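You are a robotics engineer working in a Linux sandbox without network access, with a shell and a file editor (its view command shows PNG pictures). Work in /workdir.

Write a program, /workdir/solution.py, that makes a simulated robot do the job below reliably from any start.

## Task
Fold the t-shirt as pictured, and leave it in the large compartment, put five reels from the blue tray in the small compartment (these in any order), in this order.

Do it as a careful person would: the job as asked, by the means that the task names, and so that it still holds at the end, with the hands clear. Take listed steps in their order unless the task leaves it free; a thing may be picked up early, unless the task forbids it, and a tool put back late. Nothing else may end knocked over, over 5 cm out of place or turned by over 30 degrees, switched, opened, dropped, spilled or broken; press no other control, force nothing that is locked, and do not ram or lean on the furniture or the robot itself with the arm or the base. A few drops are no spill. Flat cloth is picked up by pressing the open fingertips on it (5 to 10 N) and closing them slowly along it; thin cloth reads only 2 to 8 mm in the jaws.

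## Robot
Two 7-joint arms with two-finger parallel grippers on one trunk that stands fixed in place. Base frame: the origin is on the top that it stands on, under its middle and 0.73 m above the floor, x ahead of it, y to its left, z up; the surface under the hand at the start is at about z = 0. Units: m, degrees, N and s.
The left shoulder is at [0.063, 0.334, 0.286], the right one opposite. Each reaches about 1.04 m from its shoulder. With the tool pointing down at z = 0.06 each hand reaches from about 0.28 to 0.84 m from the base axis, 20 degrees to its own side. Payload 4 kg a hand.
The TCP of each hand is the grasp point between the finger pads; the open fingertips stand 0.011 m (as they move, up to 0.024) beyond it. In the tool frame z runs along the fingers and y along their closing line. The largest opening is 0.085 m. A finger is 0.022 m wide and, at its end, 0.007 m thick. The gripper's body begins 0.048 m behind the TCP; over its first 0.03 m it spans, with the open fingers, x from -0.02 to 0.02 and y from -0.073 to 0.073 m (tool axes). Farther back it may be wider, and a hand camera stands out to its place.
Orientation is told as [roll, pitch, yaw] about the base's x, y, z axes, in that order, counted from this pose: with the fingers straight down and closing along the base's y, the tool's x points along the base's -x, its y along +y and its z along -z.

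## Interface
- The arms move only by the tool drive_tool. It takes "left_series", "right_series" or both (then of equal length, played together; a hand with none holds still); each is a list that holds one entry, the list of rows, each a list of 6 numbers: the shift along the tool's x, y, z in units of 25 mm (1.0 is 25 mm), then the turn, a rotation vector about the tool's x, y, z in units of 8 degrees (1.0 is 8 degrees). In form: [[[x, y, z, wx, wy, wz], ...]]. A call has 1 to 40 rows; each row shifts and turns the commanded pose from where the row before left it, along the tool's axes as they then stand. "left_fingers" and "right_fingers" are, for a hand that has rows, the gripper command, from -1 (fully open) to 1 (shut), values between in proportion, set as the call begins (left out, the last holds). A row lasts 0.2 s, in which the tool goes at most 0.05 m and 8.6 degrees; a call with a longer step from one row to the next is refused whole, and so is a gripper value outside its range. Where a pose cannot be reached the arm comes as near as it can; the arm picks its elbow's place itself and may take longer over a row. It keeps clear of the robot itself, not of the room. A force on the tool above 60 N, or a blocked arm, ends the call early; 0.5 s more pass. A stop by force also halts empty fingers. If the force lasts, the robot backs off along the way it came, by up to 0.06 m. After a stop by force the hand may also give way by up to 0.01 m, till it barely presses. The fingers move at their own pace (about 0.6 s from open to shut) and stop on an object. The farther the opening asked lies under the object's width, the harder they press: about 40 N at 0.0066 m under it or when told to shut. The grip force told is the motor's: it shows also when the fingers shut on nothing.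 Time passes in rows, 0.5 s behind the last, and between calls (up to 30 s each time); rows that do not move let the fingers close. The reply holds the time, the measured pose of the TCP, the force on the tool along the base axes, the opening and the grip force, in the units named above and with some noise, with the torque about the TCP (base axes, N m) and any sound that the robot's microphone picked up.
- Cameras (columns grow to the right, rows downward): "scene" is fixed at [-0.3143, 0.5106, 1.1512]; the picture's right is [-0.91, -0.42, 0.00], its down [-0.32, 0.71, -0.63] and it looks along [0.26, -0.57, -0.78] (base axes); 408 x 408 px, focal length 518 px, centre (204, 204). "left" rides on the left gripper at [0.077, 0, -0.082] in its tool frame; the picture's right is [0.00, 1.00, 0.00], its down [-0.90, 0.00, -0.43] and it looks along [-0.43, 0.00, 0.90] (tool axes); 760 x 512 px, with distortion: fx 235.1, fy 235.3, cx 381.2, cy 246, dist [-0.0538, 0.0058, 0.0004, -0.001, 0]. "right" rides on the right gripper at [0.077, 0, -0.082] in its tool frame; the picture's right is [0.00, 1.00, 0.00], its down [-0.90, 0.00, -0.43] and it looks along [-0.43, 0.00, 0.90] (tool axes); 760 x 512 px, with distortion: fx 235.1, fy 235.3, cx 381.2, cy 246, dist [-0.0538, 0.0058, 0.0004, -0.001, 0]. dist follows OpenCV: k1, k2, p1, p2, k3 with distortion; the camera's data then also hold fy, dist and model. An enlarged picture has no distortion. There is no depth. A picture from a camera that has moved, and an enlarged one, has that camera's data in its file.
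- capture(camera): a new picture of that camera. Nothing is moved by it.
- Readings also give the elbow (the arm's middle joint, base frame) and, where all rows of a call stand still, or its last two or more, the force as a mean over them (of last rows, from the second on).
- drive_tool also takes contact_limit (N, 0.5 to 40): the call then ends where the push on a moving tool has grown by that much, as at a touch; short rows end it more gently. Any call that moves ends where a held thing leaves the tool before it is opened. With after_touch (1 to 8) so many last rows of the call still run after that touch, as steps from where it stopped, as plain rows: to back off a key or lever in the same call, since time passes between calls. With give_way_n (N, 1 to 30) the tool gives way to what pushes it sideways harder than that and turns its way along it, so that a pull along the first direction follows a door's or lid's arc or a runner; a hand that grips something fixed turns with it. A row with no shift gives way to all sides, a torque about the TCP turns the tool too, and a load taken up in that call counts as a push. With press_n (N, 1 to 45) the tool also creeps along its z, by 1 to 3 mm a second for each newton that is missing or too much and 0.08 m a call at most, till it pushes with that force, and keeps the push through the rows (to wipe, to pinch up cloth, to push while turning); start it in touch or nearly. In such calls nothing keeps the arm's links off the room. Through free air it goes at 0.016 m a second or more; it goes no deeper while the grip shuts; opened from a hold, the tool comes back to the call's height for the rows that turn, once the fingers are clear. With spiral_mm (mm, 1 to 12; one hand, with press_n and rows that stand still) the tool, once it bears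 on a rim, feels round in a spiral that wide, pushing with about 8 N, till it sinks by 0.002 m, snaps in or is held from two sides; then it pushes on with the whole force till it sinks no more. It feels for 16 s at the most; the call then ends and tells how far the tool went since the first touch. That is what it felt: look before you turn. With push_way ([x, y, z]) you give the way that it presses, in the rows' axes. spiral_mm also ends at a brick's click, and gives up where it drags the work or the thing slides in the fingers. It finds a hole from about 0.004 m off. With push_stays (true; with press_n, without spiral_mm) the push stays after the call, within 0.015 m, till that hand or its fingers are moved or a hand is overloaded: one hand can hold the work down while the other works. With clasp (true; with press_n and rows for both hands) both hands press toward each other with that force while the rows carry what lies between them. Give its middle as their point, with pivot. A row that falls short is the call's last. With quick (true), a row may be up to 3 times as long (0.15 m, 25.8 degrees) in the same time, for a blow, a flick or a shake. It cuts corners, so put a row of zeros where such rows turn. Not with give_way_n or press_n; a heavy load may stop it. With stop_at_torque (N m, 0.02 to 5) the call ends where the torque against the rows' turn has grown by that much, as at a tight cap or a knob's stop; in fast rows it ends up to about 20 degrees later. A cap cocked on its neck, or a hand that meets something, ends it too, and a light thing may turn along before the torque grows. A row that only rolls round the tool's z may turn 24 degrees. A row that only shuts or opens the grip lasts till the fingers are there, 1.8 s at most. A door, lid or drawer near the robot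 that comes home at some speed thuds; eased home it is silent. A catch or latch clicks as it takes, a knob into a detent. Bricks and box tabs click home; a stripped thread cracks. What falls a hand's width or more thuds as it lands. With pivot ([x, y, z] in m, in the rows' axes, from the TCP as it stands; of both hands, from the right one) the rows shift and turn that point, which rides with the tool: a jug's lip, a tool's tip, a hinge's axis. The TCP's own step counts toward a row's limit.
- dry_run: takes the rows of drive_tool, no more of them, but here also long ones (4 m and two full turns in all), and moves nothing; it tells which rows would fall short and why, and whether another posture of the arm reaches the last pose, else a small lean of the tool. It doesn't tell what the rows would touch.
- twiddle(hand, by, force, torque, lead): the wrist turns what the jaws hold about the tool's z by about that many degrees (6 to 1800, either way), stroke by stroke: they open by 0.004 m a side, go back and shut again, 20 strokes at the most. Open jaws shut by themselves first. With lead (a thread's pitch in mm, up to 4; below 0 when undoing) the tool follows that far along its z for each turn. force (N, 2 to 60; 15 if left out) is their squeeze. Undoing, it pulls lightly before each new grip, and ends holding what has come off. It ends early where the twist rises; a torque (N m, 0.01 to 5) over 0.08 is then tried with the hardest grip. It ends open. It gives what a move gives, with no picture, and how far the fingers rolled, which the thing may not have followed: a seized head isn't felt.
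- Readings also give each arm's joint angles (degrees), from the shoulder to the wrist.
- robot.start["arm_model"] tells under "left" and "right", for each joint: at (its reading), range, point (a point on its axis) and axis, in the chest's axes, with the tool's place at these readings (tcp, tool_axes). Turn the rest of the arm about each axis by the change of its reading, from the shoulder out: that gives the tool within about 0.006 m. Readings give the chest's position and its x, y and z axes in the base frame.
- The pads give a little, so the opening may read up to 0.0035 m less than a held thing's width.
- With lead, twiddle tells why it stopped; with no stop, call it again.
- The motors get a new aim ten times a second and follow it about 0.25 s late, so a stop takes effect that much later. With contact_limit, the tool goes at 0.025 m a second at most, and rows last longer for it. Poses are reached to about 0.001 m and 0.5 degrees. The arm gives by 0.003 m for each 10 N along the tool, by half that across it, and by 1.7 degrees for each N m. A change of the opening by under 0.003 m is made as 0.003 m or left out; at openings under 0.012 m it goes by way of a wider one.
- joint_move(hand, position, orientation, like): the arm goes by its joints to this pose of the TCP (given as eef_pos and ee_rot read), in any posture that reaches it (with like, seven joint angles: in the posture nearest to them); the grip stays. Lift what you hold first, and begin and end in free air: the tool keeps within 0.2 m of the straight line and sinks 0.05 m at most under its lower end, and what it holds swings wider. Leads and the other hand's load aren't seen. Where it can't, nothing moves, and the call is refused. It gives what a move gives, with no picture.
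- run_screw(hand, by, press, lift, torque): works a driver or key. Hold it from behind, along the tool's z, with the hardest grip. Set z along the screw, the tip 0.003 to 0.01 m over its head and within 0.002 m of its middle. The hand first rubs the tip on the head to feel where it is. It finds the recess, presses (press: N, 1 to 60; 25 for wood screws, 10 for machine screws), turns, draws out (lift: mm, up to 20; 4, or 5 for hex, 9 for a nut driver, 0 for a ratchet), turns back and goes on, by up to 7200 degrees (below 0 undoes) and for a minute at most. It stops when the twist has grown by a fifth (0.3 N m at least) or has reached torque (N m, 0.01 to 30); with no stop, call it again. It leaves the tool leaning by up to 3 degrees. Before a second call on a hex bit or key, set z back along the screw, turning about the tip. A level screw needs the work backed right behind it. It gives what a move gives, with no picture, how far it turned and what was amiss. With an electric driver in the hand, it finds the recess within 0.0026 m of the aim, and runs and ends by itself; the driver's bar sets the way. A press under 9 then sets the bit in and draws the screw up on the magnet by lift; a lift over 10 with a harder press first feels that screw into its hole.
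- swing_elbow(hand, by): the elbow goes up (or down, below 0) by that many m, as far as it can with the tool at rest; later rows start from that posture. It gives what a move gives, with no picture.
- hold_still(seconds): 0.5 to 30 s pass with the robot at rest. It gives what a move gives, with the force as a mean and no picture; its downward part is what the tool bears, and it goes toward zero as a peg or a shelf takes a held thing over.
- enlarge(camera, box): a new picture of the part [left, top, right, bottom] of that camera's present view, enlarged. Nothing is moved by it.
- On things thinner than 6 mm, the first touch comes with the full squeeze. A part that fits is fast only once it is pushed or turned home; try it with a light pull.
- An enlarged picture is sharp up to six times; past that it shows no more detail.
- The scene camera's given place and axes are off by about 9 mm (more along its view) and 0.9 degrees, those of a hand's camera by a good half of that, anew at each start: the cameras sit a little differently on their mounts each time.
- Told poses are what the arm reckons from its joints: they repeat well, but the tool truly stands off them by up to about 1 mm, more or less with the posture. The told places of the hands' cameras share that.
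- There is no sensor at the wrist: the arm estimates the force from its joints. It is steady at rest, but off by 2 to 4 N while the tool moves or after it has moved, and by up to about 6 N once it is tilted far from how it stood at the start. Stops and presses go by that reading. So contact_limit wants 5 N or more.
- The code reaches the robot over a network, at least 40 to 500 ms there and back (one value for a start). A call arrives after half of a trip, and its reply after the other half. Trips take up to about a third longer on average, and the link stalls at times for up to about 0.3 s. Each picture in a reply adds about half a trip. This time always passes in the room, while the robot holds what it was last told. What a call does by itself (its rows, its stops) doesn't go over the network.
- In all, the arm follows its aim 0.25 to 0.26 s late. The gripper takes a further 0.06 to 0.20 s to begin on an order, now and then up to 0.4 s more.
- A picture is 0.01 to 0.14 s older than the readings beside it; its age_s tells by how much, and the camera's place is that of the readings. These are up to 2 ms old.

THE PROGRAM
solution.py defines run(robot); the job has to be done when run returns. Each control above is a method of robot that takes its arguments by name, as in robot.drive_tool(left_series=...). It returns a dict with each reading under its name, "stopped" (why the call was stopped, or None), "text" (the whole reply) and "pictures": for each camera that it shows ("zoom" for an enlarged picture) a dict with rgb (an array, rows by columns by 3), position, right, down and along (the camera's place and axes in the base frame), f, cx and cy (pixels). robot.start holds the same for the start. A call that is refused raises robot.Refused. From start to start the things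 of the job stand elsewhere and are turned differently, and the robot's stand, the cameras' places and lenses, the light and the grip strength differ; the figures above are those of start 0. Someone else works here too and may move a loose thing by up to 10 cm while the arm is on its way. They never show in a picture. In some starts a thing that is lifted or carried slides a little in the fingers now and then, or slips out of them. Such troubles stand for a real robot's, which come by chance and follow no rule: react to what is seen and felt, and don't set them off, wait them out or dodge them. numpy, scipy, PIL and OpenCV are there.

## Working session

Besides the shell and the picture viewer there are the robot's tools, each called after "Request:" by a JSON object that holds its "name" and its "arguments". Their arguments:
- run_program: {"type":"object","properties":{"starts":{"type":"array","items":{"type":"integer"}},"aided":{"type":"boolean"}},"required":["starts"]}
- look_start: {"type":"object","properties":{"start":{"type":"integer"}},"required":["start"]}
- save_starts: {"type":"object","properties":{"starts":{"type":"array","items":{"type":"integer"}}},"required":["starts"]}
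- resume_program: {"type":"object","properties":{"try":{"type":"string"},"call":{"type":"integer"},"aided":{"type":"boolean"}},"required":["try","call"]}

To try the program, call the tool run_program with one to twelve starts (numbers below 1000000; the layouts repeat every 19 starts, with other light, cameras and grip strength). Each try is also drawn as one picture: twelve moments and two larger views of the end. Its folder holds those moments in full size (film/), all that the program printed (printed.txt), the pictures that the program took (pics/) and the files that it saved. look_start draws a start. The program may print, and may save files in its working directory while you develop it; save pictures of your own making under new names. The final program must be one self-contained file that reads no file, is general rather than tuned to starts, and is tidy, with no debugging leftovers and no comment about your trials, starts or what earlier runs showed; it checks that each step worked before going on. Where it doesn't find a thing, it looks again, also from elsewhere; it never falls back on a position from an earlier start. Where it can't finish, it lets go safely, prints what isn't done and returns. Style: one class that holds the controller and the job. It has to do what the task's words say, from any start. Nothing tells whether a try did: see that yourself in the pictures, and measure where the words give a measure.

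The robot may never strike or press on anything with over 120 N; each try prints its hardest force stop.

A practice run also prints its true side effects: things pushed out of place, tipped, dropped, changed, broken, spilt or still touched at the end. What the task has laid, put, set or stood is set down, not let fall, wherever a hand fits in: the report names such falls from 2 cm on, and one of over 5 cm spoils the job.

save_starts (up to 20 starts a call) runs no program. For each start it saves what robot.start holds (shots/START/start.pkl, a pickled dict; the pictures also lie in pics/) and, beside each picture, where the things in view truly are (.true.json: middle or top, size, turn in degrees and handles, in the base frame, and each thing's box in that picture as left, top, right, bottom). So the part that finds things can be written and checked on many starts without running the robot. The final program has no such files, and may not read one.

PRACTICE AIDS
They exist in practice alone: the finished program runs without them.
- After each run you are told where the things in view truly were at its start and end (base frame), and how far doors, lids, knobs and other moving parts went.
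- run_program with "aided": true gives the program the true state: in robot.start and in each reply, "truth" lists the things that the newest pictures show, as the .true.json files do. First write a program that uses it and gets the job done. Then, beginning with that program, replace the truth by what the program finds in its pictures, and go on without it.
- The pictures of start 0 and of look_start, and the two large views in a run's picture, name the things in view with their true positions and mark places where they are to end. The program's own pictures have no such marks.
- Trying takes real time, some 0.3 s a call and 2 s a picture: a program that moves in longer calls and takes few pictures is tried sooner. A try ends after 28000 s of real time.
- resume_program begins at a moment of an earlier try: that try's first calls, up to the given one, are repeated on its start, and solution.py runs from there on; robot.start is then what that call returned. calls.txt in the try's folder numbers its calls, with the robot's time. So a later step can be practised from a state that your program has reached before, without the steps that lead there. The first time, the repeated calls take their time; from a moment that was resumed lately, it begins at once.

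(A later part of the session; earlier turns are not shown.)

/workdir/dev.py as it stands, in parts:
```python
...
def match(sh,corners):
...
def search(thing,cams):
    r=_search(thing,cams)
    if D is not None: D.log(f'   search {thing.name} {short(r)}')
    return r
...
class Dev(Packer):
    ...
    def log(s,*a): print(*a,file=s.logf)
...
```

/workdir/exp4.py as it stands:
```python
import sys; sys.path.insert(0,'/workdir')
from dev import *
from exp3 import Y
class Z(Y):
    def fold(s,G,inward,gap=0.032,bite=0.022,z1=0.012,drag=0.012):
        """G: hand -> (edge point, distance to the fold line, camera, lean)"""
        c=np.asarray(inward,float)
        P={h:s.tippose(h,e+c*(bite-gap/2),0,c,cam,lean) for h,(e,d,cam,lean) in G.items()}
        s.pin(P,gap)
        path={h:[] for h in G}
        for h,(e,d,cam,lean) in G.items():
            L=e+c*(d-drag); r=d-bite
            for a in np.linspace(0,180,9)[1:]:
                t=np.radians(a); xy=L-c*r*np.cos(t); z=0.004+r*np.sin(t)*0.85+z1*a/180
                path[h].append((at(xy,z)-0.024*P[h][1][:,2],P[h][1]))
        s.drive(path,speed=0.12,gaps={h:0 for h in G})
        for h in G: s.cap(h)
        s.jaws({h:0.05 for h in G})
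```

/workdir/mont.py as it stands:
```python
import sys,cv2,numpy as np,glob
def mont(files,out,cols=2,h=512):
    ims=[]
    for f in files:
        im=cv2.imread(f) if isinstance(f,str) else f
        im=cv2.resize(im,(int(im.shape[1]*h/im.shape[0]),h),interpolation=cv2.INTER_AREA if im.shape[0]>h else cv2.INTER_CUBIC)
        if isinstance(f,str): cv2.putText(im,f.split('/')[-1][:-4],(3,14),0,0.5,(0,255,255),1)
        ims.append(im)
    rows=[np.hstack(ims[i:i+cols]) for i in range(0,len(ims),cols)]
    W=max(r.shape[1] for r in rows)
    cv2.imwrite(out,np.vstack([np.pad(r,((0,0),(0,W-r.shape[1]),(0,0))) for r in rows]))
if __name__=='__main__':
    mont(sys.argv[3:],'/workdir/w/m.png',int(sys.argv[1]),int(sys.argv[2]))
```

View /workdir/w/m1.png

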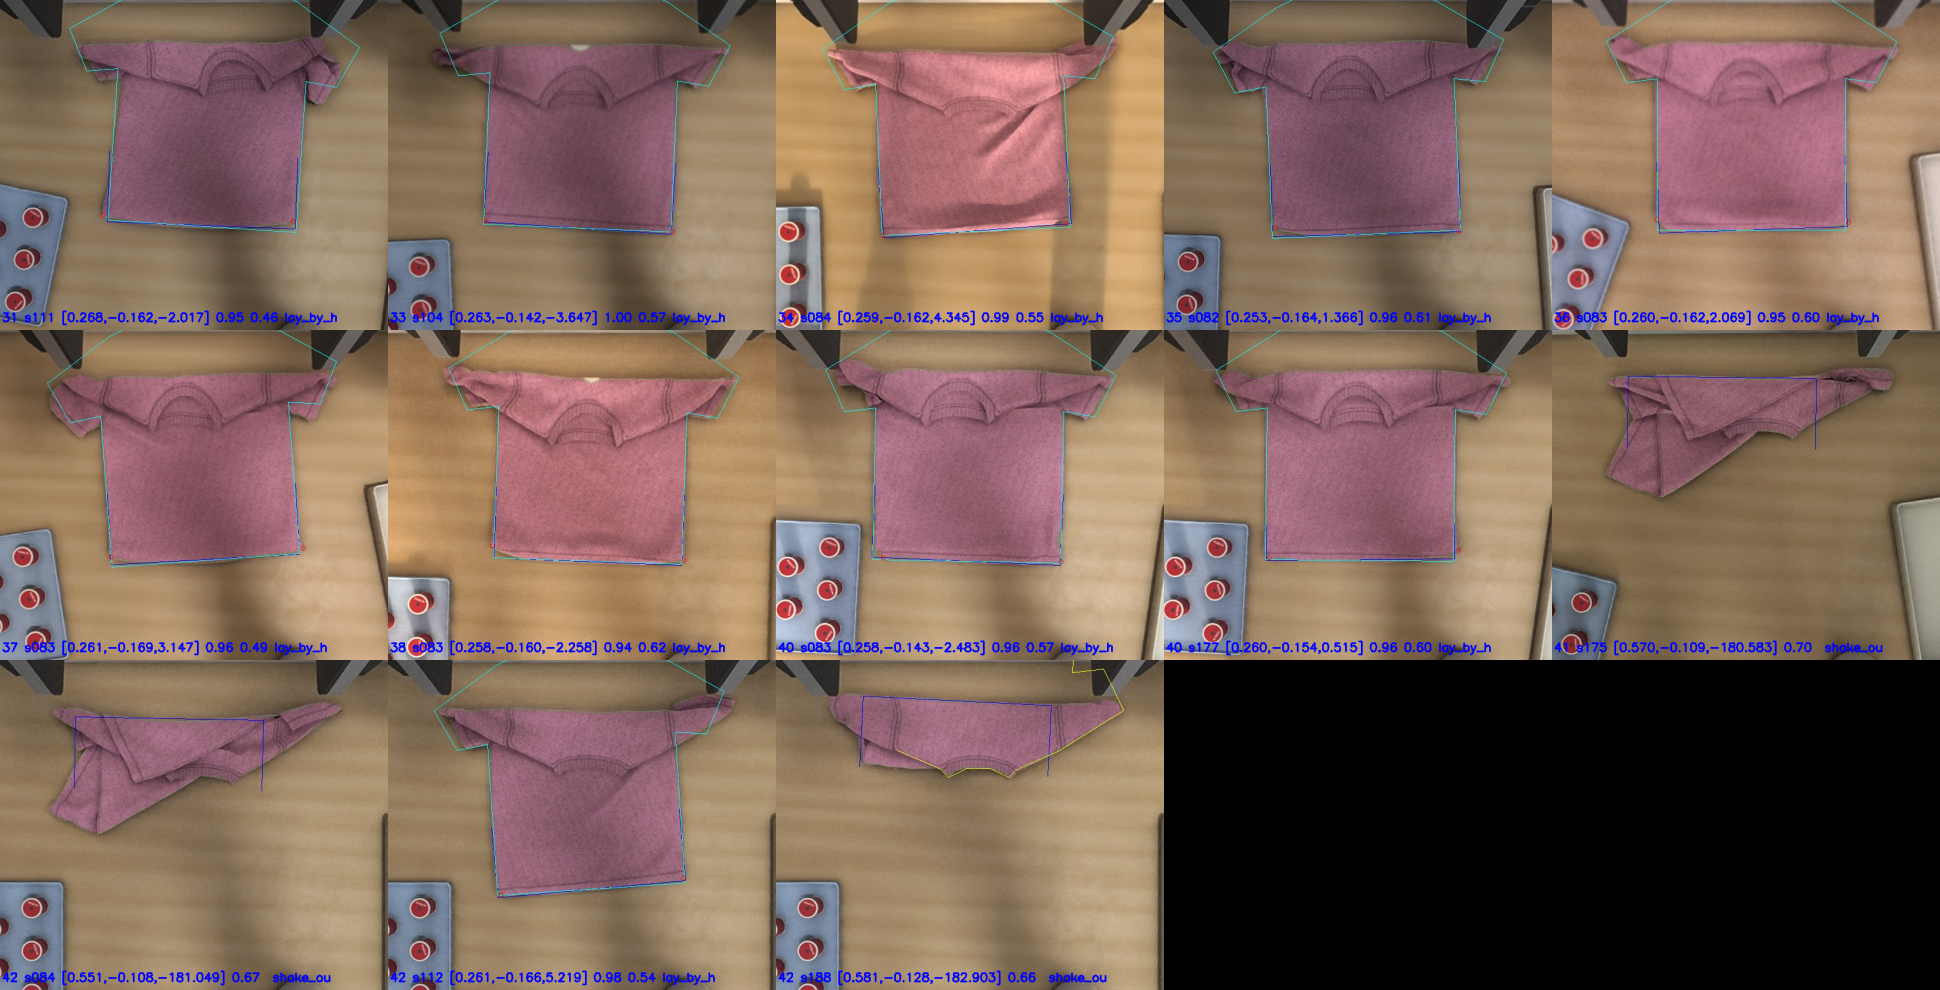

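View /workdir/w/m2.png

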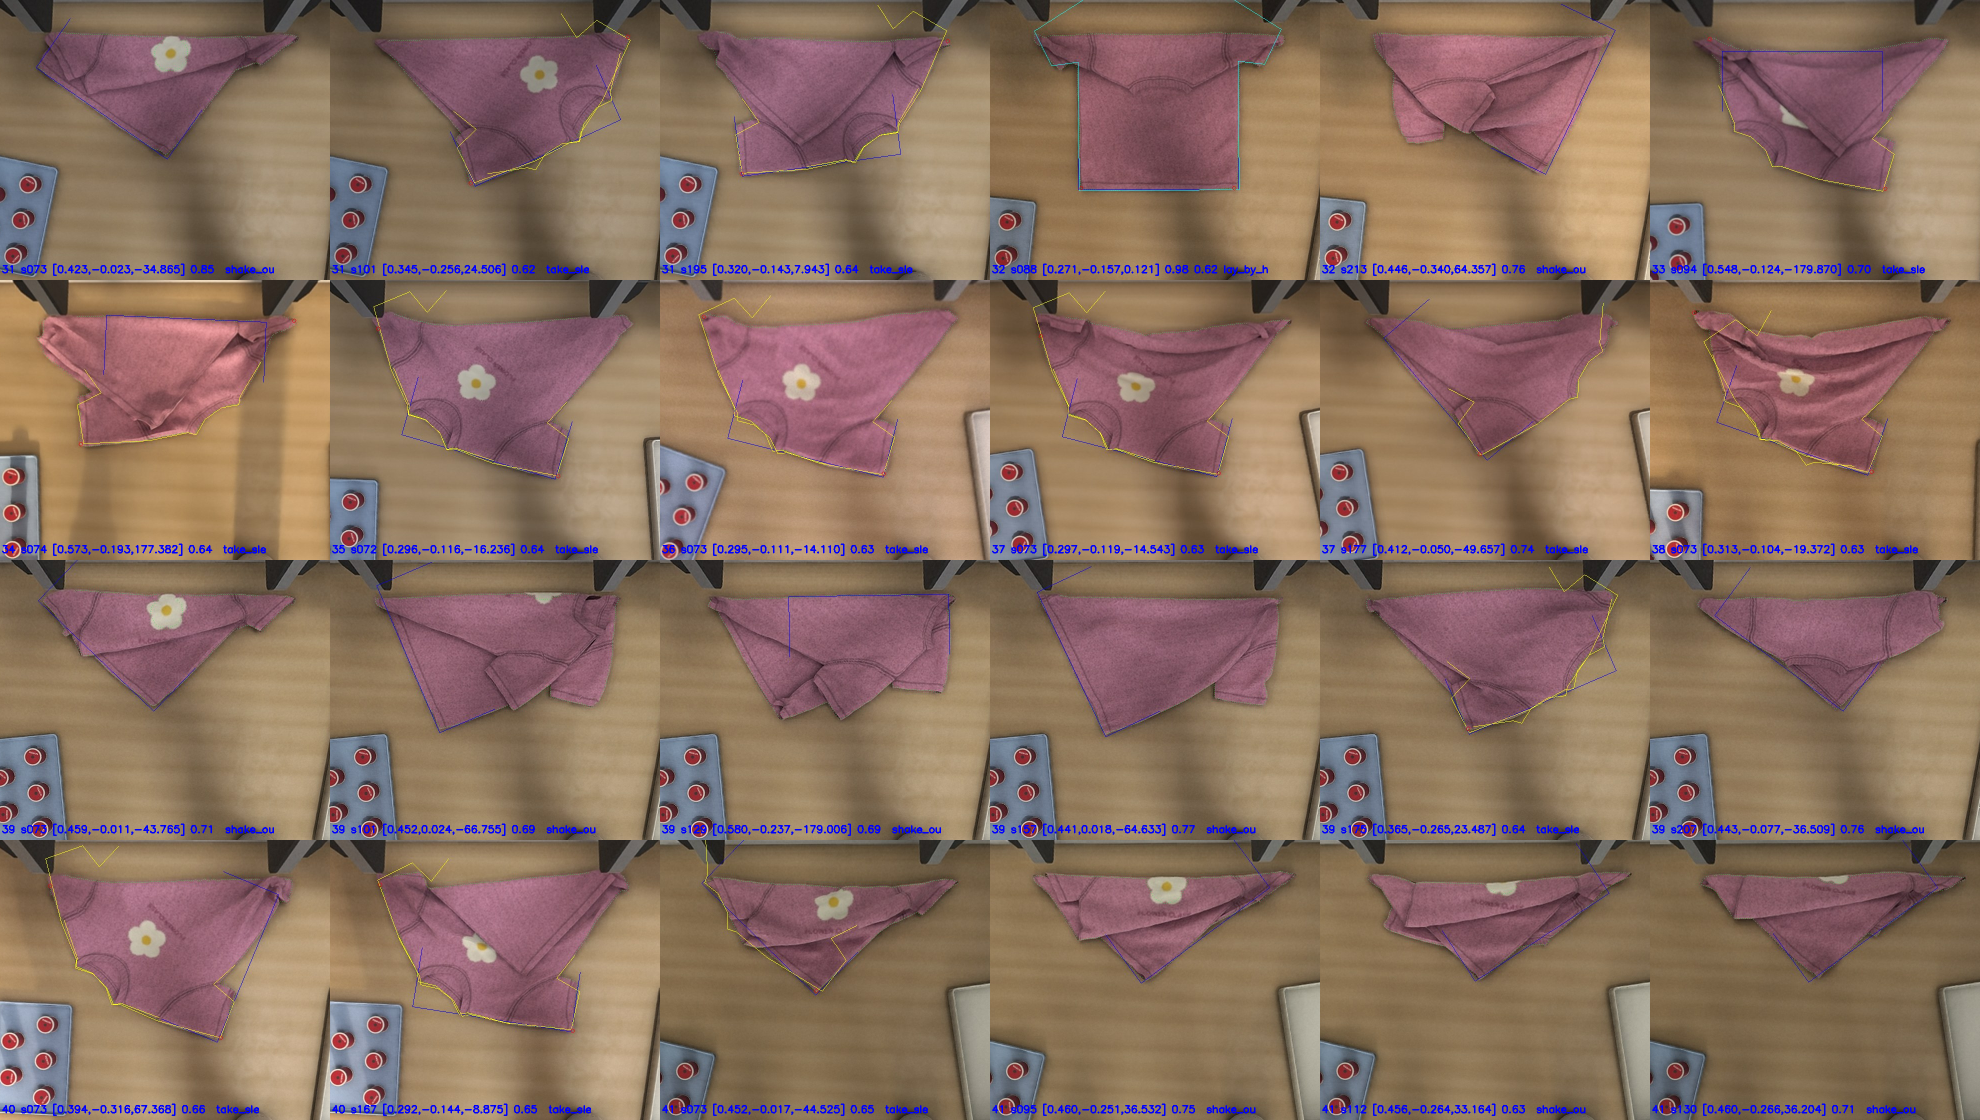

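```bash
cd /workdir && cat > folds.py <<'EOF'
import sys,glob,re,cv2,numpy as np
from mont import mont
pat,cols,h=sys.argv[1],int(sys.argv[2]),int(sys.argv[3])
ims=[]
for R in sorted(glob.glob('/workdir/runs/'+pat)):
    L=open(R+'/log.txt').read().split('\n'); on=False; row=[]; last=None
    for i,l in enumerate(L):
        if re.match(r'>+ fold_sides ',l): on=True; row=[last] if last else []
        if re.match(r'>+ (spread|pack_reels) ',l): on=False
        if l.startswith('   shirt s'):
            last=l.split()[1]
            if on: row.append(last)
    for f in row[:cols]:
        im=cv2.imread(R+'/'+f)[:560,130:670]; cv2.putText(im,f"{R[-10:]} {f[:4]}",(3,545),0,0.8,(255,0,0),2); ims.append(im)
    if row: ims+=[np.zeros((560,540,3),np.uint8)]*(cols-len(row[:cols]))
mont(ims,'/workdir/w/m.png',cols,h)
EOF
python folds.py '025*' 9 225; ls runs; head -30 exp9.py exp10.py exp11.py | cut -c1-220
```

```text
002_start1
003_start0
004_start0
005_start0
005_start1
005_start2
005_start3
006_start0
007_start0
007_start1
007_start18
007_start8
008_start0
008_start14
008_start16
008_start17
008_start18
008_start2
008_start5
008_start6
009_start0
010_start0
011_start0
012_start0
013_start0
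014_start0
015_start0
016_start0
017_start0
017_start1
017_start10
017_start12
017_start15
017_start17
017_start18
017_start3
017_start4
017_start7
017_start8
017_start9
018_start0
018_start3
018_start6
018_start9
019_start0
019_start9
020_start0
020_start16
020_start3
020_start8
021_start0
022_start0
023_start19
023_start20
023_start21
023_start22
023_start23
023_start24
023_start25
023_start26
023_start27
023_start28
023_start29
023_start30
024_start0
025_start31
025_start32
025_start33
025_start34
025_start35
025_start36
025_start37
025_start38
025_start39
025_start40
025_start41
025_start42
==> exp9.py <==
import sys; sys.path.insert(0,'/workdir')
from dev import *
from exp4 import Z
class V(Z):
    def carry(s,G,c,gap=0.028,z1=0.012,tilt={},stroke=0.025,hk=0.85):
        """G: hand -> (pinch centre, target, camera, lean)"""
        P={h:s.tippose(h,g,0,c,cam,lean) for h,(g,t,cam,lean) in G.items()}
        s.pin(P,gap,dz=0.0012)
        path={h:[] for h in G}; ax=at(left_of(c),0)
        for h,(g,t,cam,lean) in G.items():
            r=np.linalg.norm(t-g)/2
            for a in np.linspace(0,1,9)[1:]:
                xy=g+(t-g)*(1-np.cos(np.pi*a))/2; z=0.004+r*np.sin(np.pi*a)*hk+z1*a
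                R=turn(ax,tilt.get(h,0)*a)@P[h][1]
                path[h].append((at(xy,z)-0.024*R[:,2],R))
        s.drive(path,speed=0.12,gaps={h:0 for h in G})
        for h in G: s.cap(h)
        s.jaws({h:0.02 for h in G})
        s.drive({h:[s.pose(h)[0]+at(c*stroke,0.003),s.pose(h)[0]+at(c*(stroke+0.005),0.05)] for h in G},speed=0.12)
    def peek(s,h,name,xy):
        s.drive({h:[(at(xy,0.2),s.easy(h,at(xy,0.2),(0,1),(1,0))[1])]},gaps={h:0.05})
        c=s.cap(h); s.snap(name,grid(ortho(c,0.3,0.65,-0.4,0.15,0.001,0.005),0.65,0.15,0.001)); return s.shirt()
def run(robot):
    s=V(robot)
    O=np.array([0.168,-0.14]); ev=unit([0.586-0.168,-0.128+0.14]); eu=left_of(ev)
    W=lambda u,w: O+u*eu+w*ev
    s.travel({'left':s.rest_pose('left')})
    s.carry({'left':(W(-0.152,0.018),W(-0.043,0.018),(1,0),(-0.28,0)),'right':(W(-0.14,0.33),W(-0.04,0.33),(1,0),(0,0))},eu,tilt={'left':25},stroke=0.02)
    t=s.peek('right','z1',[0.47,-0.22]); k=np.array(t['own_corners'][3][:2])
    s.carry({'right':(k+0.008*eu-0.008*ev,W(0.045,0.33),(1,0),(0,0))},eu,tilt={'right':20},z1=0.015,hk=0.7)

==> exp10.py <==
import sys; sys.path.insert(0,'/workdir')
from dev import *
def run(robot):
    s=Dev(robot)
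    s.travel({h:s.rest_pose(h) for h in HANDS},height=0.35,gaps={h:OPEN for h in HANDS})
    for h in HANDS: s.cap(h)
    for x,off,z,cam,lean in ((0.30,0.02,0.26,125,(0.35,0.25)),(0.36,-0.02,0.36,70,(-0.2,0.3)),(0.30,0.04,0.22,15,(0.1,-0.1)),(0.33,0.0,0.33,-40,(0.2,0.35)),(0.30,0.0,0.33,0,(0.3,0.0))):
        P={}
        for h in HANDS:
            k=SIDE[h]; d=heading(-k*cam); y=(0.1 if k>0 else -0.5)+k*off
            P[h]=s.easy(h,[x,y,z],left_of(d),d,(lean[0],-k*lean[1]))
        s.drive({h:[s.best_way(h,*P[h],False)[0]] for h in HANDS},speed=0.3,spin=70)
        for h in HANDS: s.cap(h)

==> exp11.py <==
import sys; sys.path.insert(0,'/workdir')
from dev import *
def run(robot):
    s=Dev(robot)
    def f():
        s.survey(); s.park_leaflet()
        sh=s.see_shirt(); h=s.first_hold(sh); s.draw_out(h); s.release([h],gap=0.04); s.see_shirt(); s.rest()
        s.slide_tray(np.array([0.305,-0.37,0.0])); s.rest(); s.slide_tray(np.array([0.37,MIDDLE-0.005,0.0]))
        s.attempt('reels',s.stow_reels); s.return_tray(); s.return_leaflet(); s.rest()
    s.go(f)
```

View /workdir/w/m.png

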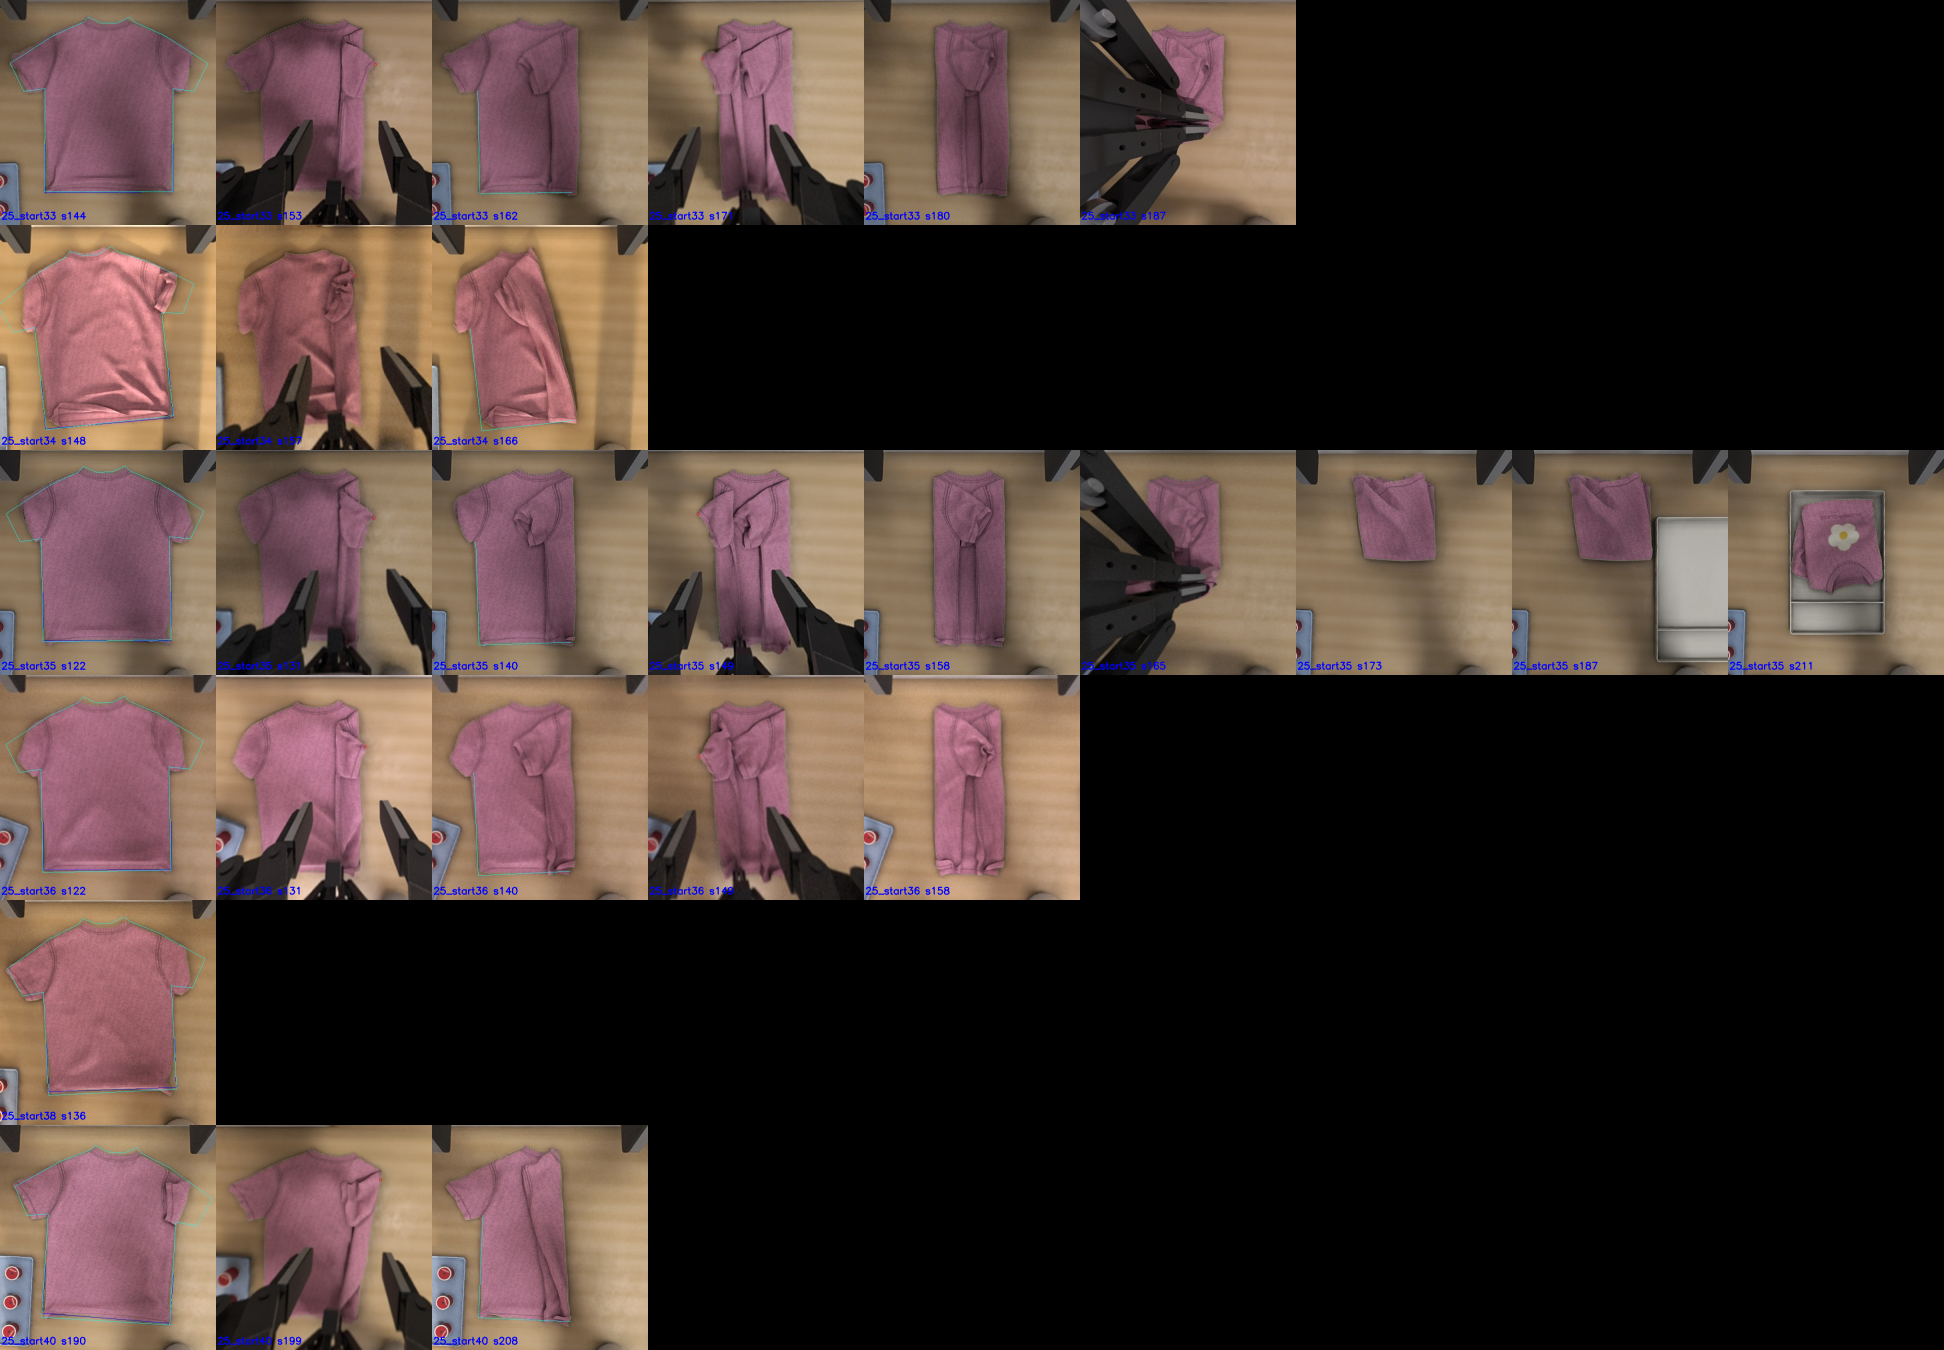

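```bash
cd /workdir && for s in 33 35 36; do echo == $s; grep "fold_hem @" -A42 runs/025_start$s/log.txt | cut -c1-170 | head -44; done; grep "fold_sides @" -A22 runs/025_start38/log.txt | cut -c1-170
```

```text
== 33
>>> fold_hem @180 397s pose[0.167,-0.152,0.579] w[173,179,182,180,178,177,176,180,180] near[-7,-1,0,0,0,1,1,1,0] far[416,426,423,420,419,419,425,433,424]
#181 401s/2980 l [449,200,299] [0,0,-180] F[1,1,2] g85.3 q[34,14,21,91,-6,74,-12] 
>>>> set_upright @181 401s right [0.175,-0.209,0.132] <(3, 3)> 35
#182 410s/2992 rJ [175,-209,132] [0,24,91] F[2,-1,0] g20.4 q[103,20,48,135,-1,50,-141] 
>>>> pinch @182 410s {left:([0.173,-0.075,0.022],<(3, 3)>),right:([0.175,-0.209,0.022],<(3, 3)>)} 0.034
#183 414s/2998 l [174,-75,52] [0,-23,-90] F[1,1,1] g34.3 q[44,37,-31,132,-55,-12,-100] 
#183 414s/2998 r [175,-210,51] [0,24,90] F[0,-2,0] g34.3 q[92,35,37,140,-14,31,-133] 
#184 415s/3010 l [174,-76,28] [0,-23,-89] F[1,0,6] g34.3 q[42,43,-36,132,-51,-19,-104] 
#184 415s/3010 r [175,-209,28] [0,24,90] F[0,-2,9] g34.7 q[89,39,33,140,-18,26,-130] 
   S top 31 own [[170,-171,20],[170,-126,13],[510,-199,27],[496,-104,9]] neck [589,-145,2] open 0.51
#185 416s/3024 l [174,-76,29] [0,-23,-89] F[2,0,9] g3.1 q[42,43,-36,132,-51,-19,-103] 
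#185 416s/3024 r [176,-209,30] [0,24,90] F[3,-2,12] g4.4 q[89,39,33,140,-17,27,-130] 
   S top 31 own [[170,-175,29],[158,-122,14],[490,-200,27],[481,-105,8]] neck [573,-147,2] open 0.5
#186 419s/3050 l [335,-73,209] [0,-23,-89] F[0,1,1] g3.1 q[61,20,21,107,-36,43,-109] 
#186 419s/3050 r [337,-207,209] [0,24,91] F[0,-1,0] g4.1 q[81,22,53,112,3,65,-119] 
   S top 204 own [[340,-167,202],[342,-119,202],[487,-200,27],[479,-105,8]] neck [572,-147,2] open 0.31
#187 419s capture right
   S top 204 own [[340,-167,202],[346,-118,202],[487,-200,27],[479,-105,8]] neck [572,-147,2] open 0.31
   shirt s187.jpg mid[485,-176] area 0.024 print 0.00
<<< fold_hem FAILED @187 the strip has moved away
>>> recover @187 419s the strip has moved away
>>>> put_down_cloth @187 419s 
#188 423s/3102 l [393,-51,270] [-12,1,4] F[0,-16,1] g4.1 q[84,66,116,87,-78,117,-175] 
#188 423s/3102 r [402,-241,276] [9,-2,-167] F[2,16,-2] g4.4 q[49,10,33,102,2,70,-3] 
   S top 278 own [[388,-229,278],[429,-46,250],[488,-200,27],[479,-105,9]] neck [572,-147,2] open 0.26
<<<< put_down_cloth FAILED @188 an arm fell short of its goal
>>>> put_down_cloth @188 423s 
#189 424s/3114 l [393,-50,271] [-12,1,5] F[0,-17,1] g4.4 q[84,66,116,88,-78,117,-176] 
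#189 424s/3114 r [406,-242,280] [8,-2,-160] F[2,16,-3] g4.8 q[48,10,32,101,2,71,3] 
   S top 283 own [[391,-231,283],[430,-47,250],[490,-202,27],[476,-107,9]] neck [571,-145,2] open 0.26
<<<< put_down_cloth FAILED @189 an arm fell short of its goal
>>>> put_down_cloth @189 424s 
#190 425s/3129 l [392,-50,270] [-12,1,5] F[1,-20,2] g5.1 q[84,66,116,88,-78,117,-175] 
#190 425s/3129 r [409,-245,284] [7,-3,-153] F[0,20,-3] g5.1 q[46,10,31,101,1,71,11] 
   S top 287 own [[393,-235,287],[430,-68,245],[491,-203,28],[475,-109,9]] neck [571,-144,2] open 0.26
<<<< put_down_cloth FAILED @190 an arm fell short of its goal
>>>> let_go @190 425s 
#191 427s/3162 l [396,-42,124] [-12,0,6] F[1,-12,7] g2.7 q[87,72,99,102,-82,97,-169] 
   S top 278 own [[391,-236,270],[434,-58,94],[498,-208,27],[469,-117,9]] neck [568,-139,2] open 0.27
#192 429s/3187 l [395,-52,95] [-13,0,6] F[0,-9,8] g2.7 q[87,74,96,104,-86,95,-168] STOP stopped in row 2 (left hand): the force on the tool changed by as much
   S top 273 own [[390,-231,259],[433,-69,66],[498,-208,27],[469,-117,9]] neck [568,-139,2] open 0.27
#193 432s/3208 r [409,-252,122] [7,-4,-153] F[1,-2,0] g2.0 q[39,25,27,117,-4,42,16] 
   S top 121 own [[387,-242,121],[431,-67,61],[497,-208,28],[468,-117,8]] neck [568,-139,2] open 0.3
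== 35
>>> fold_hem @158 358s pose[0.164,-0.144,0.337] w[174,175,178,179,179,178,179,178,177] near[-4,0,-1,0,3,3,-2,1,1] far[425,434,427,423,423,425,429,435,426]
#159 362s/2729 l [450,200,298] [0,0,-180] F[0,1,1] g85.3 q[33,15,20,91,-5,74,-12] 
>>>> set_upright @159 362s right [0.171,-0.201,0.132] <(3, 3)> 35
#160 372s/2743 rJ [172,-201,132] [0,24,91] F[-1,-1,-2] g20.0 q[104,21,48,134,-2,51,-142] 
>>>> pinch @160 372s {left:([0.171,-0.068,0.022],<(3, 3)>),right:([0.171,-0.201,0.022],<(3, 3)>)} 0.034
#161 376s/2752 l [170,-67,52] [0,-23,-90] F[-2,2,1] g34.5 q[45,36,-30,133,-46,-12,-109] 
#161 376s/2752 r [171,-200,53] [0,24,90] F[-2,-1,-2] g33.9 q[93,35,37,138,-15,33,-133] 
#162 377s/2767 l [171,-68,29] [0,-23,-90] F[-1,2,9] g35.1 q[43,42,-33,134,-43,-19,-111] 
#162 377s/2767 r [171,-202,29] [-1,24,90] F[-1,-1,9] g34.8 q[91,40,34,139,-19,28,-131] 
   S top 38 own [[164,-171,16],[165,-113,20],[501,-188,23],[481,-109,7]] neck [589,-146,2] open 0.51
#163 379s/2784 l [172,-69,30] [0,-23,-90] F[1,1,10] g2.3 q[43,42,-33,134,-43,-18,-111] 
#163 379s/2784 r [172,-201,30] [-1,24,90] F[0,-3,12] g3.2 q[91,39,34,139,-19,28,-131] 
   S top 38 own [[151,-179,18],[155,-106,20],[489,-183,23],[469,-105,7]] neck [579,-141,2] open 0.51
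#164 381s/2810 l [334,-67,206] [0,-22,-90] F[-1,1,0] g2.3 q[53,19,11,107,-31,41,-112] 
#164 381s/2810 r [335,-199,207] [0,24,91] F[-3,-1,-3] g2.9 q[82,23,53,111,2,66,-119] 
   S top 203 own [[333,-168,203],[330,-113,200],[487,-183,23],[467,-105,7]] neck [577,-142,2] open 0.32
#165 381s capture right
   S top 203 own [[333,-168,203],[331,-112,200],[487,-183,23],[467,-105,7]] neck [577,-142,2] open 0.32
   shirt s165.jpg mid[482,-158] area 0.030 print 0.00
#166 384s/2853 l [545,-63,44] [19,-17,-95] F[-1,1,0] g2.3 q[40,46,5,96,-33,14,-93] 
#166 384s/2853 r [545,-198,45] [-19,15,85] F[-4,-3,-1] g2.9 q[54,48,40,107,-16,23,-105] 
   S top 44 own [[558,-168,44],[560,-96,28],[497,-183,14],[470,-105,6]] neck [578,-142,2] open 0.25
#167 385s/2878 l [544,-63,44] [19,-17,-95] F[0,2,0] g20.0 q[40,46,5,96,-33,14,-93] 
#167 385s/2878 r [545,-198,45] [-19,15,85] F[-3,-1,0] g19.7 q[54,48,40,107,-16,23,-105] 
   S top 44 own [[567,-162,40],[561,-96,29],[495,-183,14],[469,-105,6]] neck [576,-142,2] open 0.25
#168 387s/2901 l [563,-63,104] [19,-17,-95] F[-1,1,0] g20.3 q[43,41,11,92,-30,24,-97] 
#168 387s/2901 r [565,-198,105] [-19,15,85] F[-2,-1,-1] g20.0 q[55,43,44,101,-13,33,-104] 
   S top 86 own [[585,-164,3],[579,-98,52],[496,-184,15],[469,-105,7]] neck [577,-142,2] open 0.26
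>>>> measure_packet @168 387s [0.363,-0.138,0.337]
#169 390s/2926 l [449,201,300] [0,0,180] F[0,0,0] g20.3 q[-10,18,-39,89,12,75,-30] 
#169 390s/2926 r [449,-549,302] [0,0,180] F[-3,1,0] g20.0 q[-60,26,-48,82,19,79,11] 
   S top 57 own [[586,-159,3],[585,-22,2],[496,-184,14],[469,-104,7]] neck [577,-141,3] open 0.27
>>>>> set_upright @169 390s left [0.450,0.200,0.300] <(3, 3)>
#170 392s/2929 lJ [450,200,300] [0,0,-180] F[0,0,-1] g20.3 q[17,14,0,90,0,74,-18] 
>>>>> set_upright @170 392s right [0.450,-0.550,0.300] <(3, 3)>
#171 395s/2933 rJ [450,-550,300] [0,0,-180] F[-2,1,-1] g20.0 q[-29,19,0,83,0,76,29] 
#172 399s/2938 l [374,-150,390] [0,5,0] F[0,1,0] g85.3 q[47,47,-37,22,23,115,116] 
#173 399s enlarge left
   shirt s173.jpg mid[481,-130] area 0.039 print 0.00
<<<< measure_packet pose[0.373,-0.141,5.580] w[182,183,186,188,193,194,195,194,186] near[-4,-3,-2,-2,0,4,6,9,12] far[215,208,209,201,202,208,215,215,223]
<<< fold_hem pose[0.373,-0.141,5.580] w[182,183,186,188,193,194,195,194,186] near[-4,-3,-2,-2,0,4,6,9,12] far[215,208,209,201,202,208,215,215,223]
>>> turn_into_tray @173 399s pose[0.373,-0.141,5.580] w[182,183,186,188,193,194,195,194,186] near[-4,-3,-2,-2,0,4,6,9,12] far[215,208,209,201,202,208,215,215,223]
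#174 403s/2945 l [449,201,300] [0,0,-180] F[-1,0,0] g84.7 q[25,14,9,91,-2,74,-15] 
== 36
>>> fold_hem @158 374s pose[0.153,-0.146,1.059] w[167,173,175,175,173,169,167,167,165] near[-1,-2,0,0,0,1,1,1,0] far[417,424,424,419,417,417,419,425,424]
#159 379s/2658 l [449,201,302] [0,0,-180] F[0,-1,1] g84.7 q[43,15,33,91,-8,75,-8] 
>>>> set_upright @159 379s right [0.161,-0.203,0.132] <(3, 3)> 35
#160 388s/2671 rJ [161,-202,131] [0,24,91] F[1,1,1] g19.9 q[116,25,64,135,-10,52,-131] 
>>>> pinch @160 388s {left:([0.158,-0.069,0.022],<(3, 3)>),right:([0.161,-0.203,0.022],<(3, 3)>)} 0.034
#161 391s/2680 l [160,-69,52] [0,-23,-89] F[0,0,1] g34.3 q[109,43,56,136,-102,43,-64] 
#161 391s/2680 r [160,-202,52] [0,24,91] F[1,0,1] g33.9 q[103,39,48,140,-25,36,-121] 
#162 394s/2704 l [158,-70,29] [0,-23,-89] F[0,1,7] g34.7 q[87,37,22,135,-125,23,-39] 
#162 394s/2704 r [160,-203,30] [0,24,91] F[1,-1,14] g34.3 q[100,42,43,140,-30,31,-119] 
   S top 31 own [[161,-185,16],[166,-106,19],[453,-190,15],[471,-100,16]] neck [573,-128,2] open 0.48
#163 396s/2725 l [159,-70,29] [0,-23,-89] F[1,0,8] g0.0 q[87,37,22,136,-125,24,-39] 
#163 396s/2725 r [162,-202,30] [0,24,91] F[3,1,17] g2.4 q[99,42,43,140,-30,31,-118] 
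   S top 31 own [[147,-183,19],[154,-106,19],[442,-191,14],[463,-102,16]] neck [564,-134,2] open 0.48
<<<< pinch FAILED @163 the left hand has no hold of the cloth
<<< fold_hem FAILED @163 the left hand has no hold of the cloth
>>> recover @163 396s the left hand has no hold of the cloth
>>>> put_down_cloth @163 396s 
#164 398s/2747 l [158,-70,30] [0,-23,-89] F[0,-1,0] g30.1 q[87,37,22,135,-124,23,-39] 
   S top 31 own [[147,-184,19],[164,-102,18],[442,-191,14],[463,-102,16]] neck [565,-134,2] open 0.47
#165 399s/2762 l [159,-70,44] [0,-20,-89] F[-1,-1,0] g30.1 q[80,33,11,132,-112,13,-52] 
   S top 31 own [[147,-184,19],[158,-105,17],[442,-191,14],[463,-102,16]] neck [565,-134,2] open 0.48
#166 401s/2790 r [161,-202,32] [0,24,91] F[1,0,1] g39.9 q[100,42,44,140,-30,31,-119] 
   S top 31 own [[157,-185,12],[160,-107,18],[442,-191,14],[463,-102,16]] neck [565,-134,2] open 0.47
#167 403s/2801 r [161,-203,87] [0,24,91] F[0,0,-1] g39.9 q[109,33,56,139,-19,42,-126] 
   S top 31 own [[150,-183,14],[159,-106,17],[442,-191,14],[463,-102,16]] neck [565,-134,2] open 0.47
Traceback (most recent call last):
  File "built", line 1298, in pack_shirt
  File "/workdir/dev.py", line 152, in g
    r=f(s,*a,**k)
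  File "built", line 1232, in fold_hem
  File "/workdir/dev.py", line 152, in g
    r=f(s,*a,**k)
  File "built", line 946, in pinch
  File "built", line 951, in check_hold
dev.Failed: the left hand has no hold of the cloth

During handling of the above exception, another exception occurred:

Traceback (most recent call last):
  File "/workdir/dev.py", line 144, in go
    try: f()
         ~^^
  File "built", line 1516, in work
>>> fold_sides @136 310s [0.172,-0.161,2.845]
>>>> fold_side @136 310s [0.172,-0.161,2.845] -1 0.160
#137 313s/2076 l [449,201,300] [0,0,-179] F[0,-1,0] g85.1 q[35,15,22,91,-6,75,-12] 
>>>>> pinch @137 313s {left:([0.204,-0.312,0.023],<(3, 3)>),right:([0.504,-0.297,0.024],<(3, 3)>)} 0.028
#138 317s/2081 l [202,-311,54] [0,-16,-178] F[-1,-1,2] g27.5 q[73,64,9,46,-23,75,-64] 
#138 317s/2081 r [505,-298,53] [0,0,-177] F[0,-1,-1] g27.5 q[-3,39,-11,105,12,36,-12] 
#139 318s/2091 l [204,-311,28] [0,-16,-178] F[1,1,5] g27.5 q[73,67,8,46,-24,73,-63] 
#139 318s/2091 r [505,-297,27] [0,0,-177] F[0,0,5] g27.9 q[-2,42,-10,105,12,33,-12] 
   S top 21 own [[164,-307,2],[177,-3,1],[483,98,8],[490,-307,0]] neck [583,-140,2] open 0.93
#140 320s/2117 l [204,-312,28] [0,-16,-177] F[1,1,4] g0.0 q[73,67,8,45,-24,74,-63] 
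#140 320s/2117 r [506,-297,28] [0,0,-178] F[0,-1,6] g3.5 q[-2,42,-10,105,12,33,-12] 
   S top 20 own [[161,-313,2],[176,-3,1],[489,94,6],[490,-300,0]] neck [583,-151,2] open 0.93
<<<<< pinch FAILED @140 the left hand has no hold of the cloth
<<<< fold_side FAILED @140 the left hand has no hold of the cloth
<<< fold_sides FAILED @140 the left hand has no hold of the cloth
>>> recover @140 320s the left hand has no hold of the cloth
>>>> put_down_cloth @140 320s 
#141 322s/2134 l [203,-312,28] [0,-16,-177] F[1,0,4] g29.9 q[73,67,8,45,-24,73,-63] 
   S top 22 own [[162,-309,2],[176,-3,1],[489,94,6],[490,-300,0]] neck [583,-151,2] open 0.92
#142 323s/2157 l [203,-310,60] [0,-12,-177] F[-1,-2,-1] g29.9 q[75,63,10,47,-21,74,-66] 
   S top 20 own [[161,-314,2],[176,-3,1],[489,94,6],[490,-299,0]] neck [583,-151,2] open 0.93
#143 325s/2175 r [506,-297,29] [0,0,-177] F[0,0,-1] g40.5 q[-3,41,-10,105,12,33,-12] 
   S top 20 own [[161,-314,2],[176,-3,1],[489,94,6],[491,-315,1]] neck [584,-150,2] open 0.94
```

```bash
cd /workdir && python - <<'EOF'
import cv2,numpy as np
from mont import mont
fs=['025_start33/s180','025_start33/s187','025_start35/s158','025_start35/s165','025_start35/s173','025_start35/s211','025_start36/s158','025_start38/s136']
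ims=[cv2.resize(cv2.imread(f'runs/{f}.jpg')[20:540,200:600],None,fx=1.2,fy=1.2) for f in fs]
mont(ims,'w/m.png',4,620)
EOF
```

```text
(no output)
```

View /workdir/w/m.png

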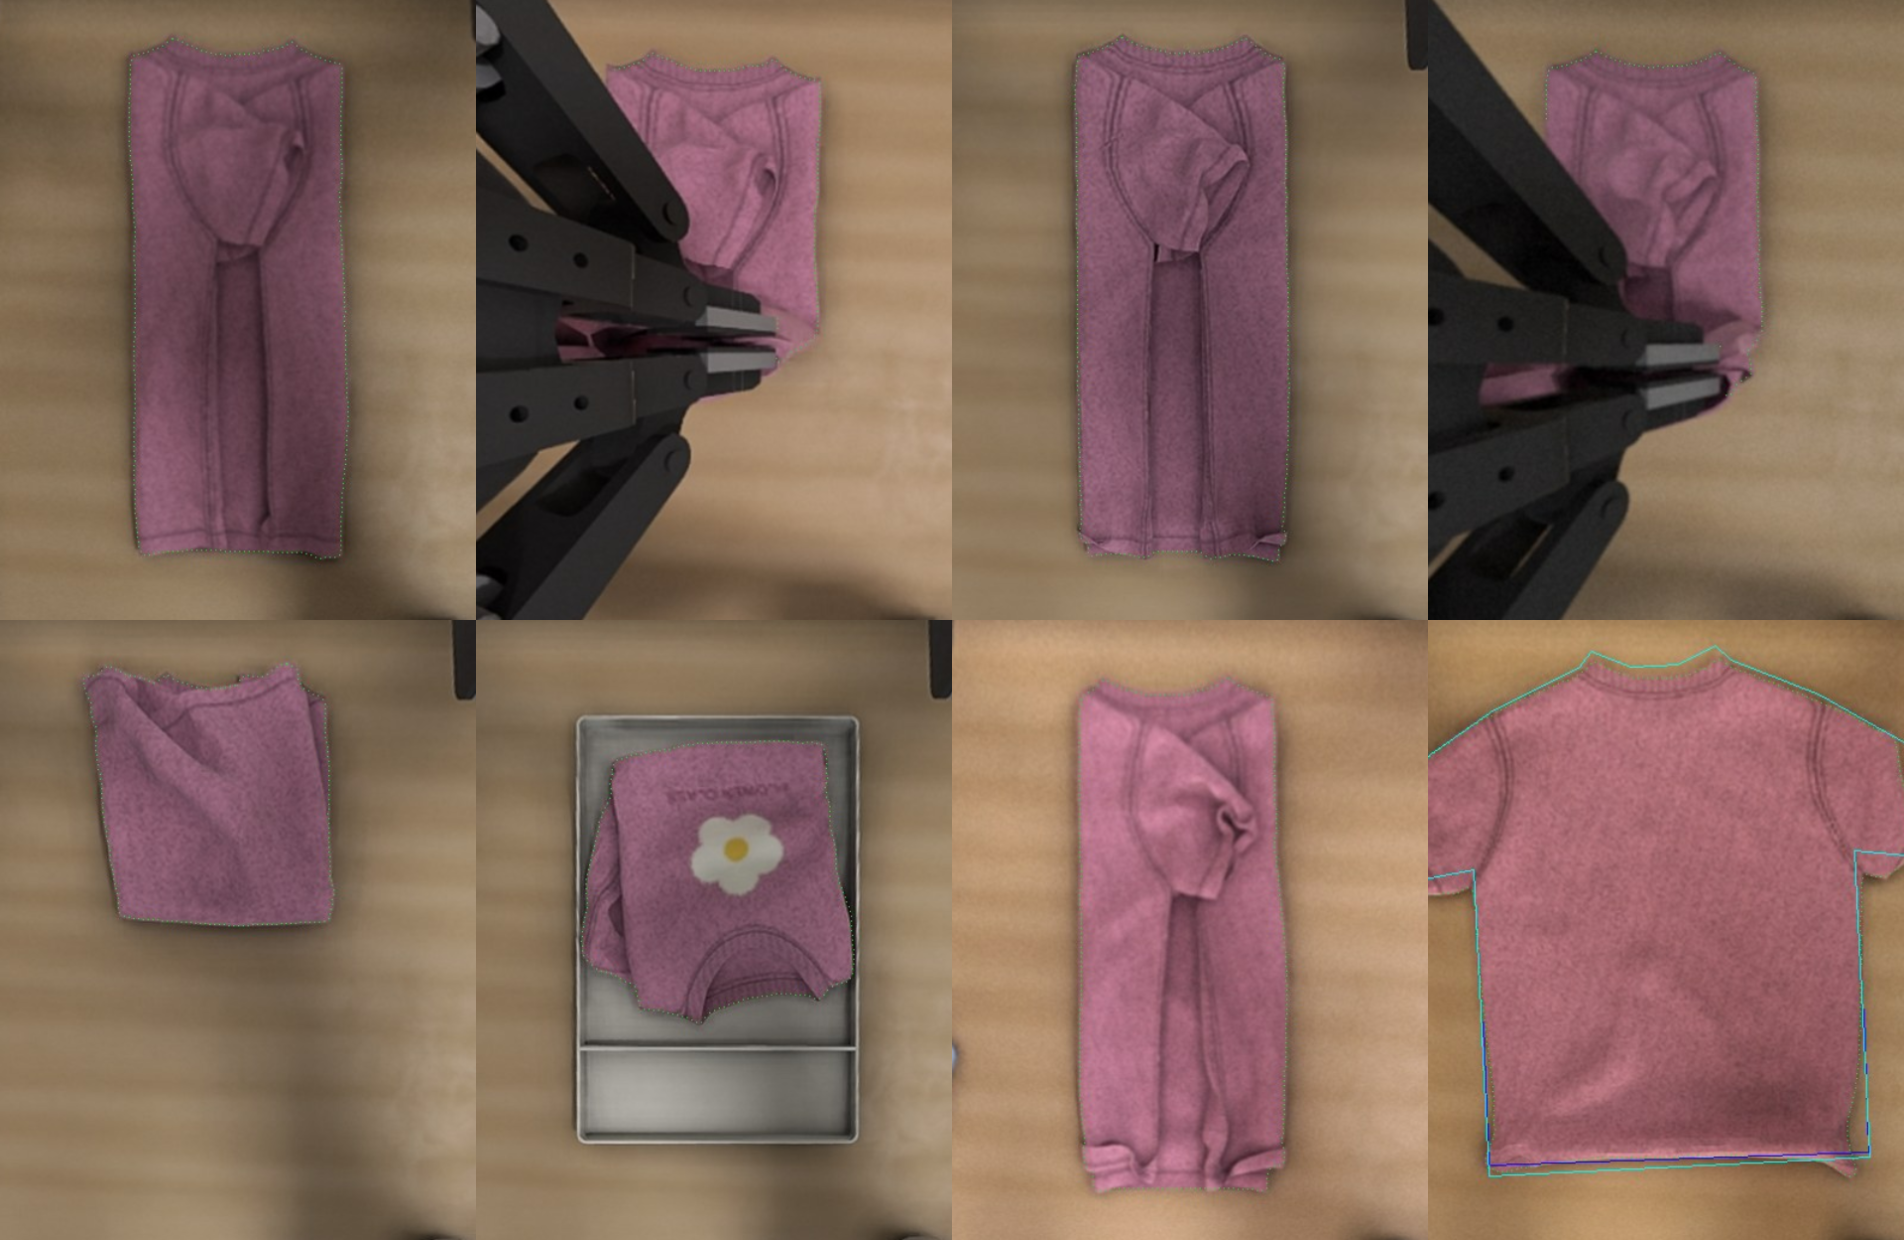

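```bash
cd /workdir && cat > first.py <<'EOF'
import sys,glob,re,cv2,numpy as np
from mont import mont
pat,cols,h=sys.argv[1],int(sys.argv[2]),int(sys.argv[3]); want=sys.argv[4]
ims=[]
for R in sorted(glob.glob('/workdir/runs/'+pat)):
    L=open(R+'/log.txt').read().split('\n'); row=[]; n=0; var=None
    for i,l in enumerate(L):
        if l.startswith('   shirt s'):
            if var is None: var='1' if int(re.search(r'mid\[(\d+),(-?\d+)',l)[2])<-160 else '2'; mid=l.split()[2]
            row.append([l.split()[1],[]])
        if re.match(r'>+ pinch ',l) and row: row[-1][1]+=[(h_[0],float(x),float(y)) for h_,x,y in re.findall(r'(left|right):\(\[([-\d.]+),([-\d.]+)',l)]
        if re.match(r'>+ (lay_by_hem|fold_sides) ',l): break
    if var not in want: continue
    for f,ps in row[:cols]:
        im=cv2.imread(R+'/'+f)
        for h_,x,y in ps: cv2.circle(im,(int((0.42-y)*1000)-170,int((0.65-x)*1000)),9,(0,255,0) if h_=='l' else (0,0,255),3)
        im=im[:600,:760]; cv2.putText(im,f"{R[-10:]} {f[:4]}",(3,585),0,1.1,(255,0,0),2); ims.append(im)
    ims+=[np.zeros((600,760,3),np.uint8)]*(cols-len(row[:cols]))
mont(ims,'/workdir/w/m.png',cols,h)
EOF
python first.py '02[35]*' 6 165 1; cp w/m.png w/m1.png; python first.py '02[35]*' 6 165 2; cp w/m.png w/m2.png
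```

```text
Traceback (most recent call last):
  File "/workdir/first.py", line 13, in <module>
    if var not in want: continue
       ^^^^^^^^^^^^^^^
TypeError: 'in <string>' requires string as left operand, not NoneType
Traceback (most recent call last):
  File "/workdir/first.py", line 13, in <module>
    if var not in want: continue
       ^^^^^^^^^^^^^^^
TypeError: 'in <string>' requires string as left operand, not NoneType
```

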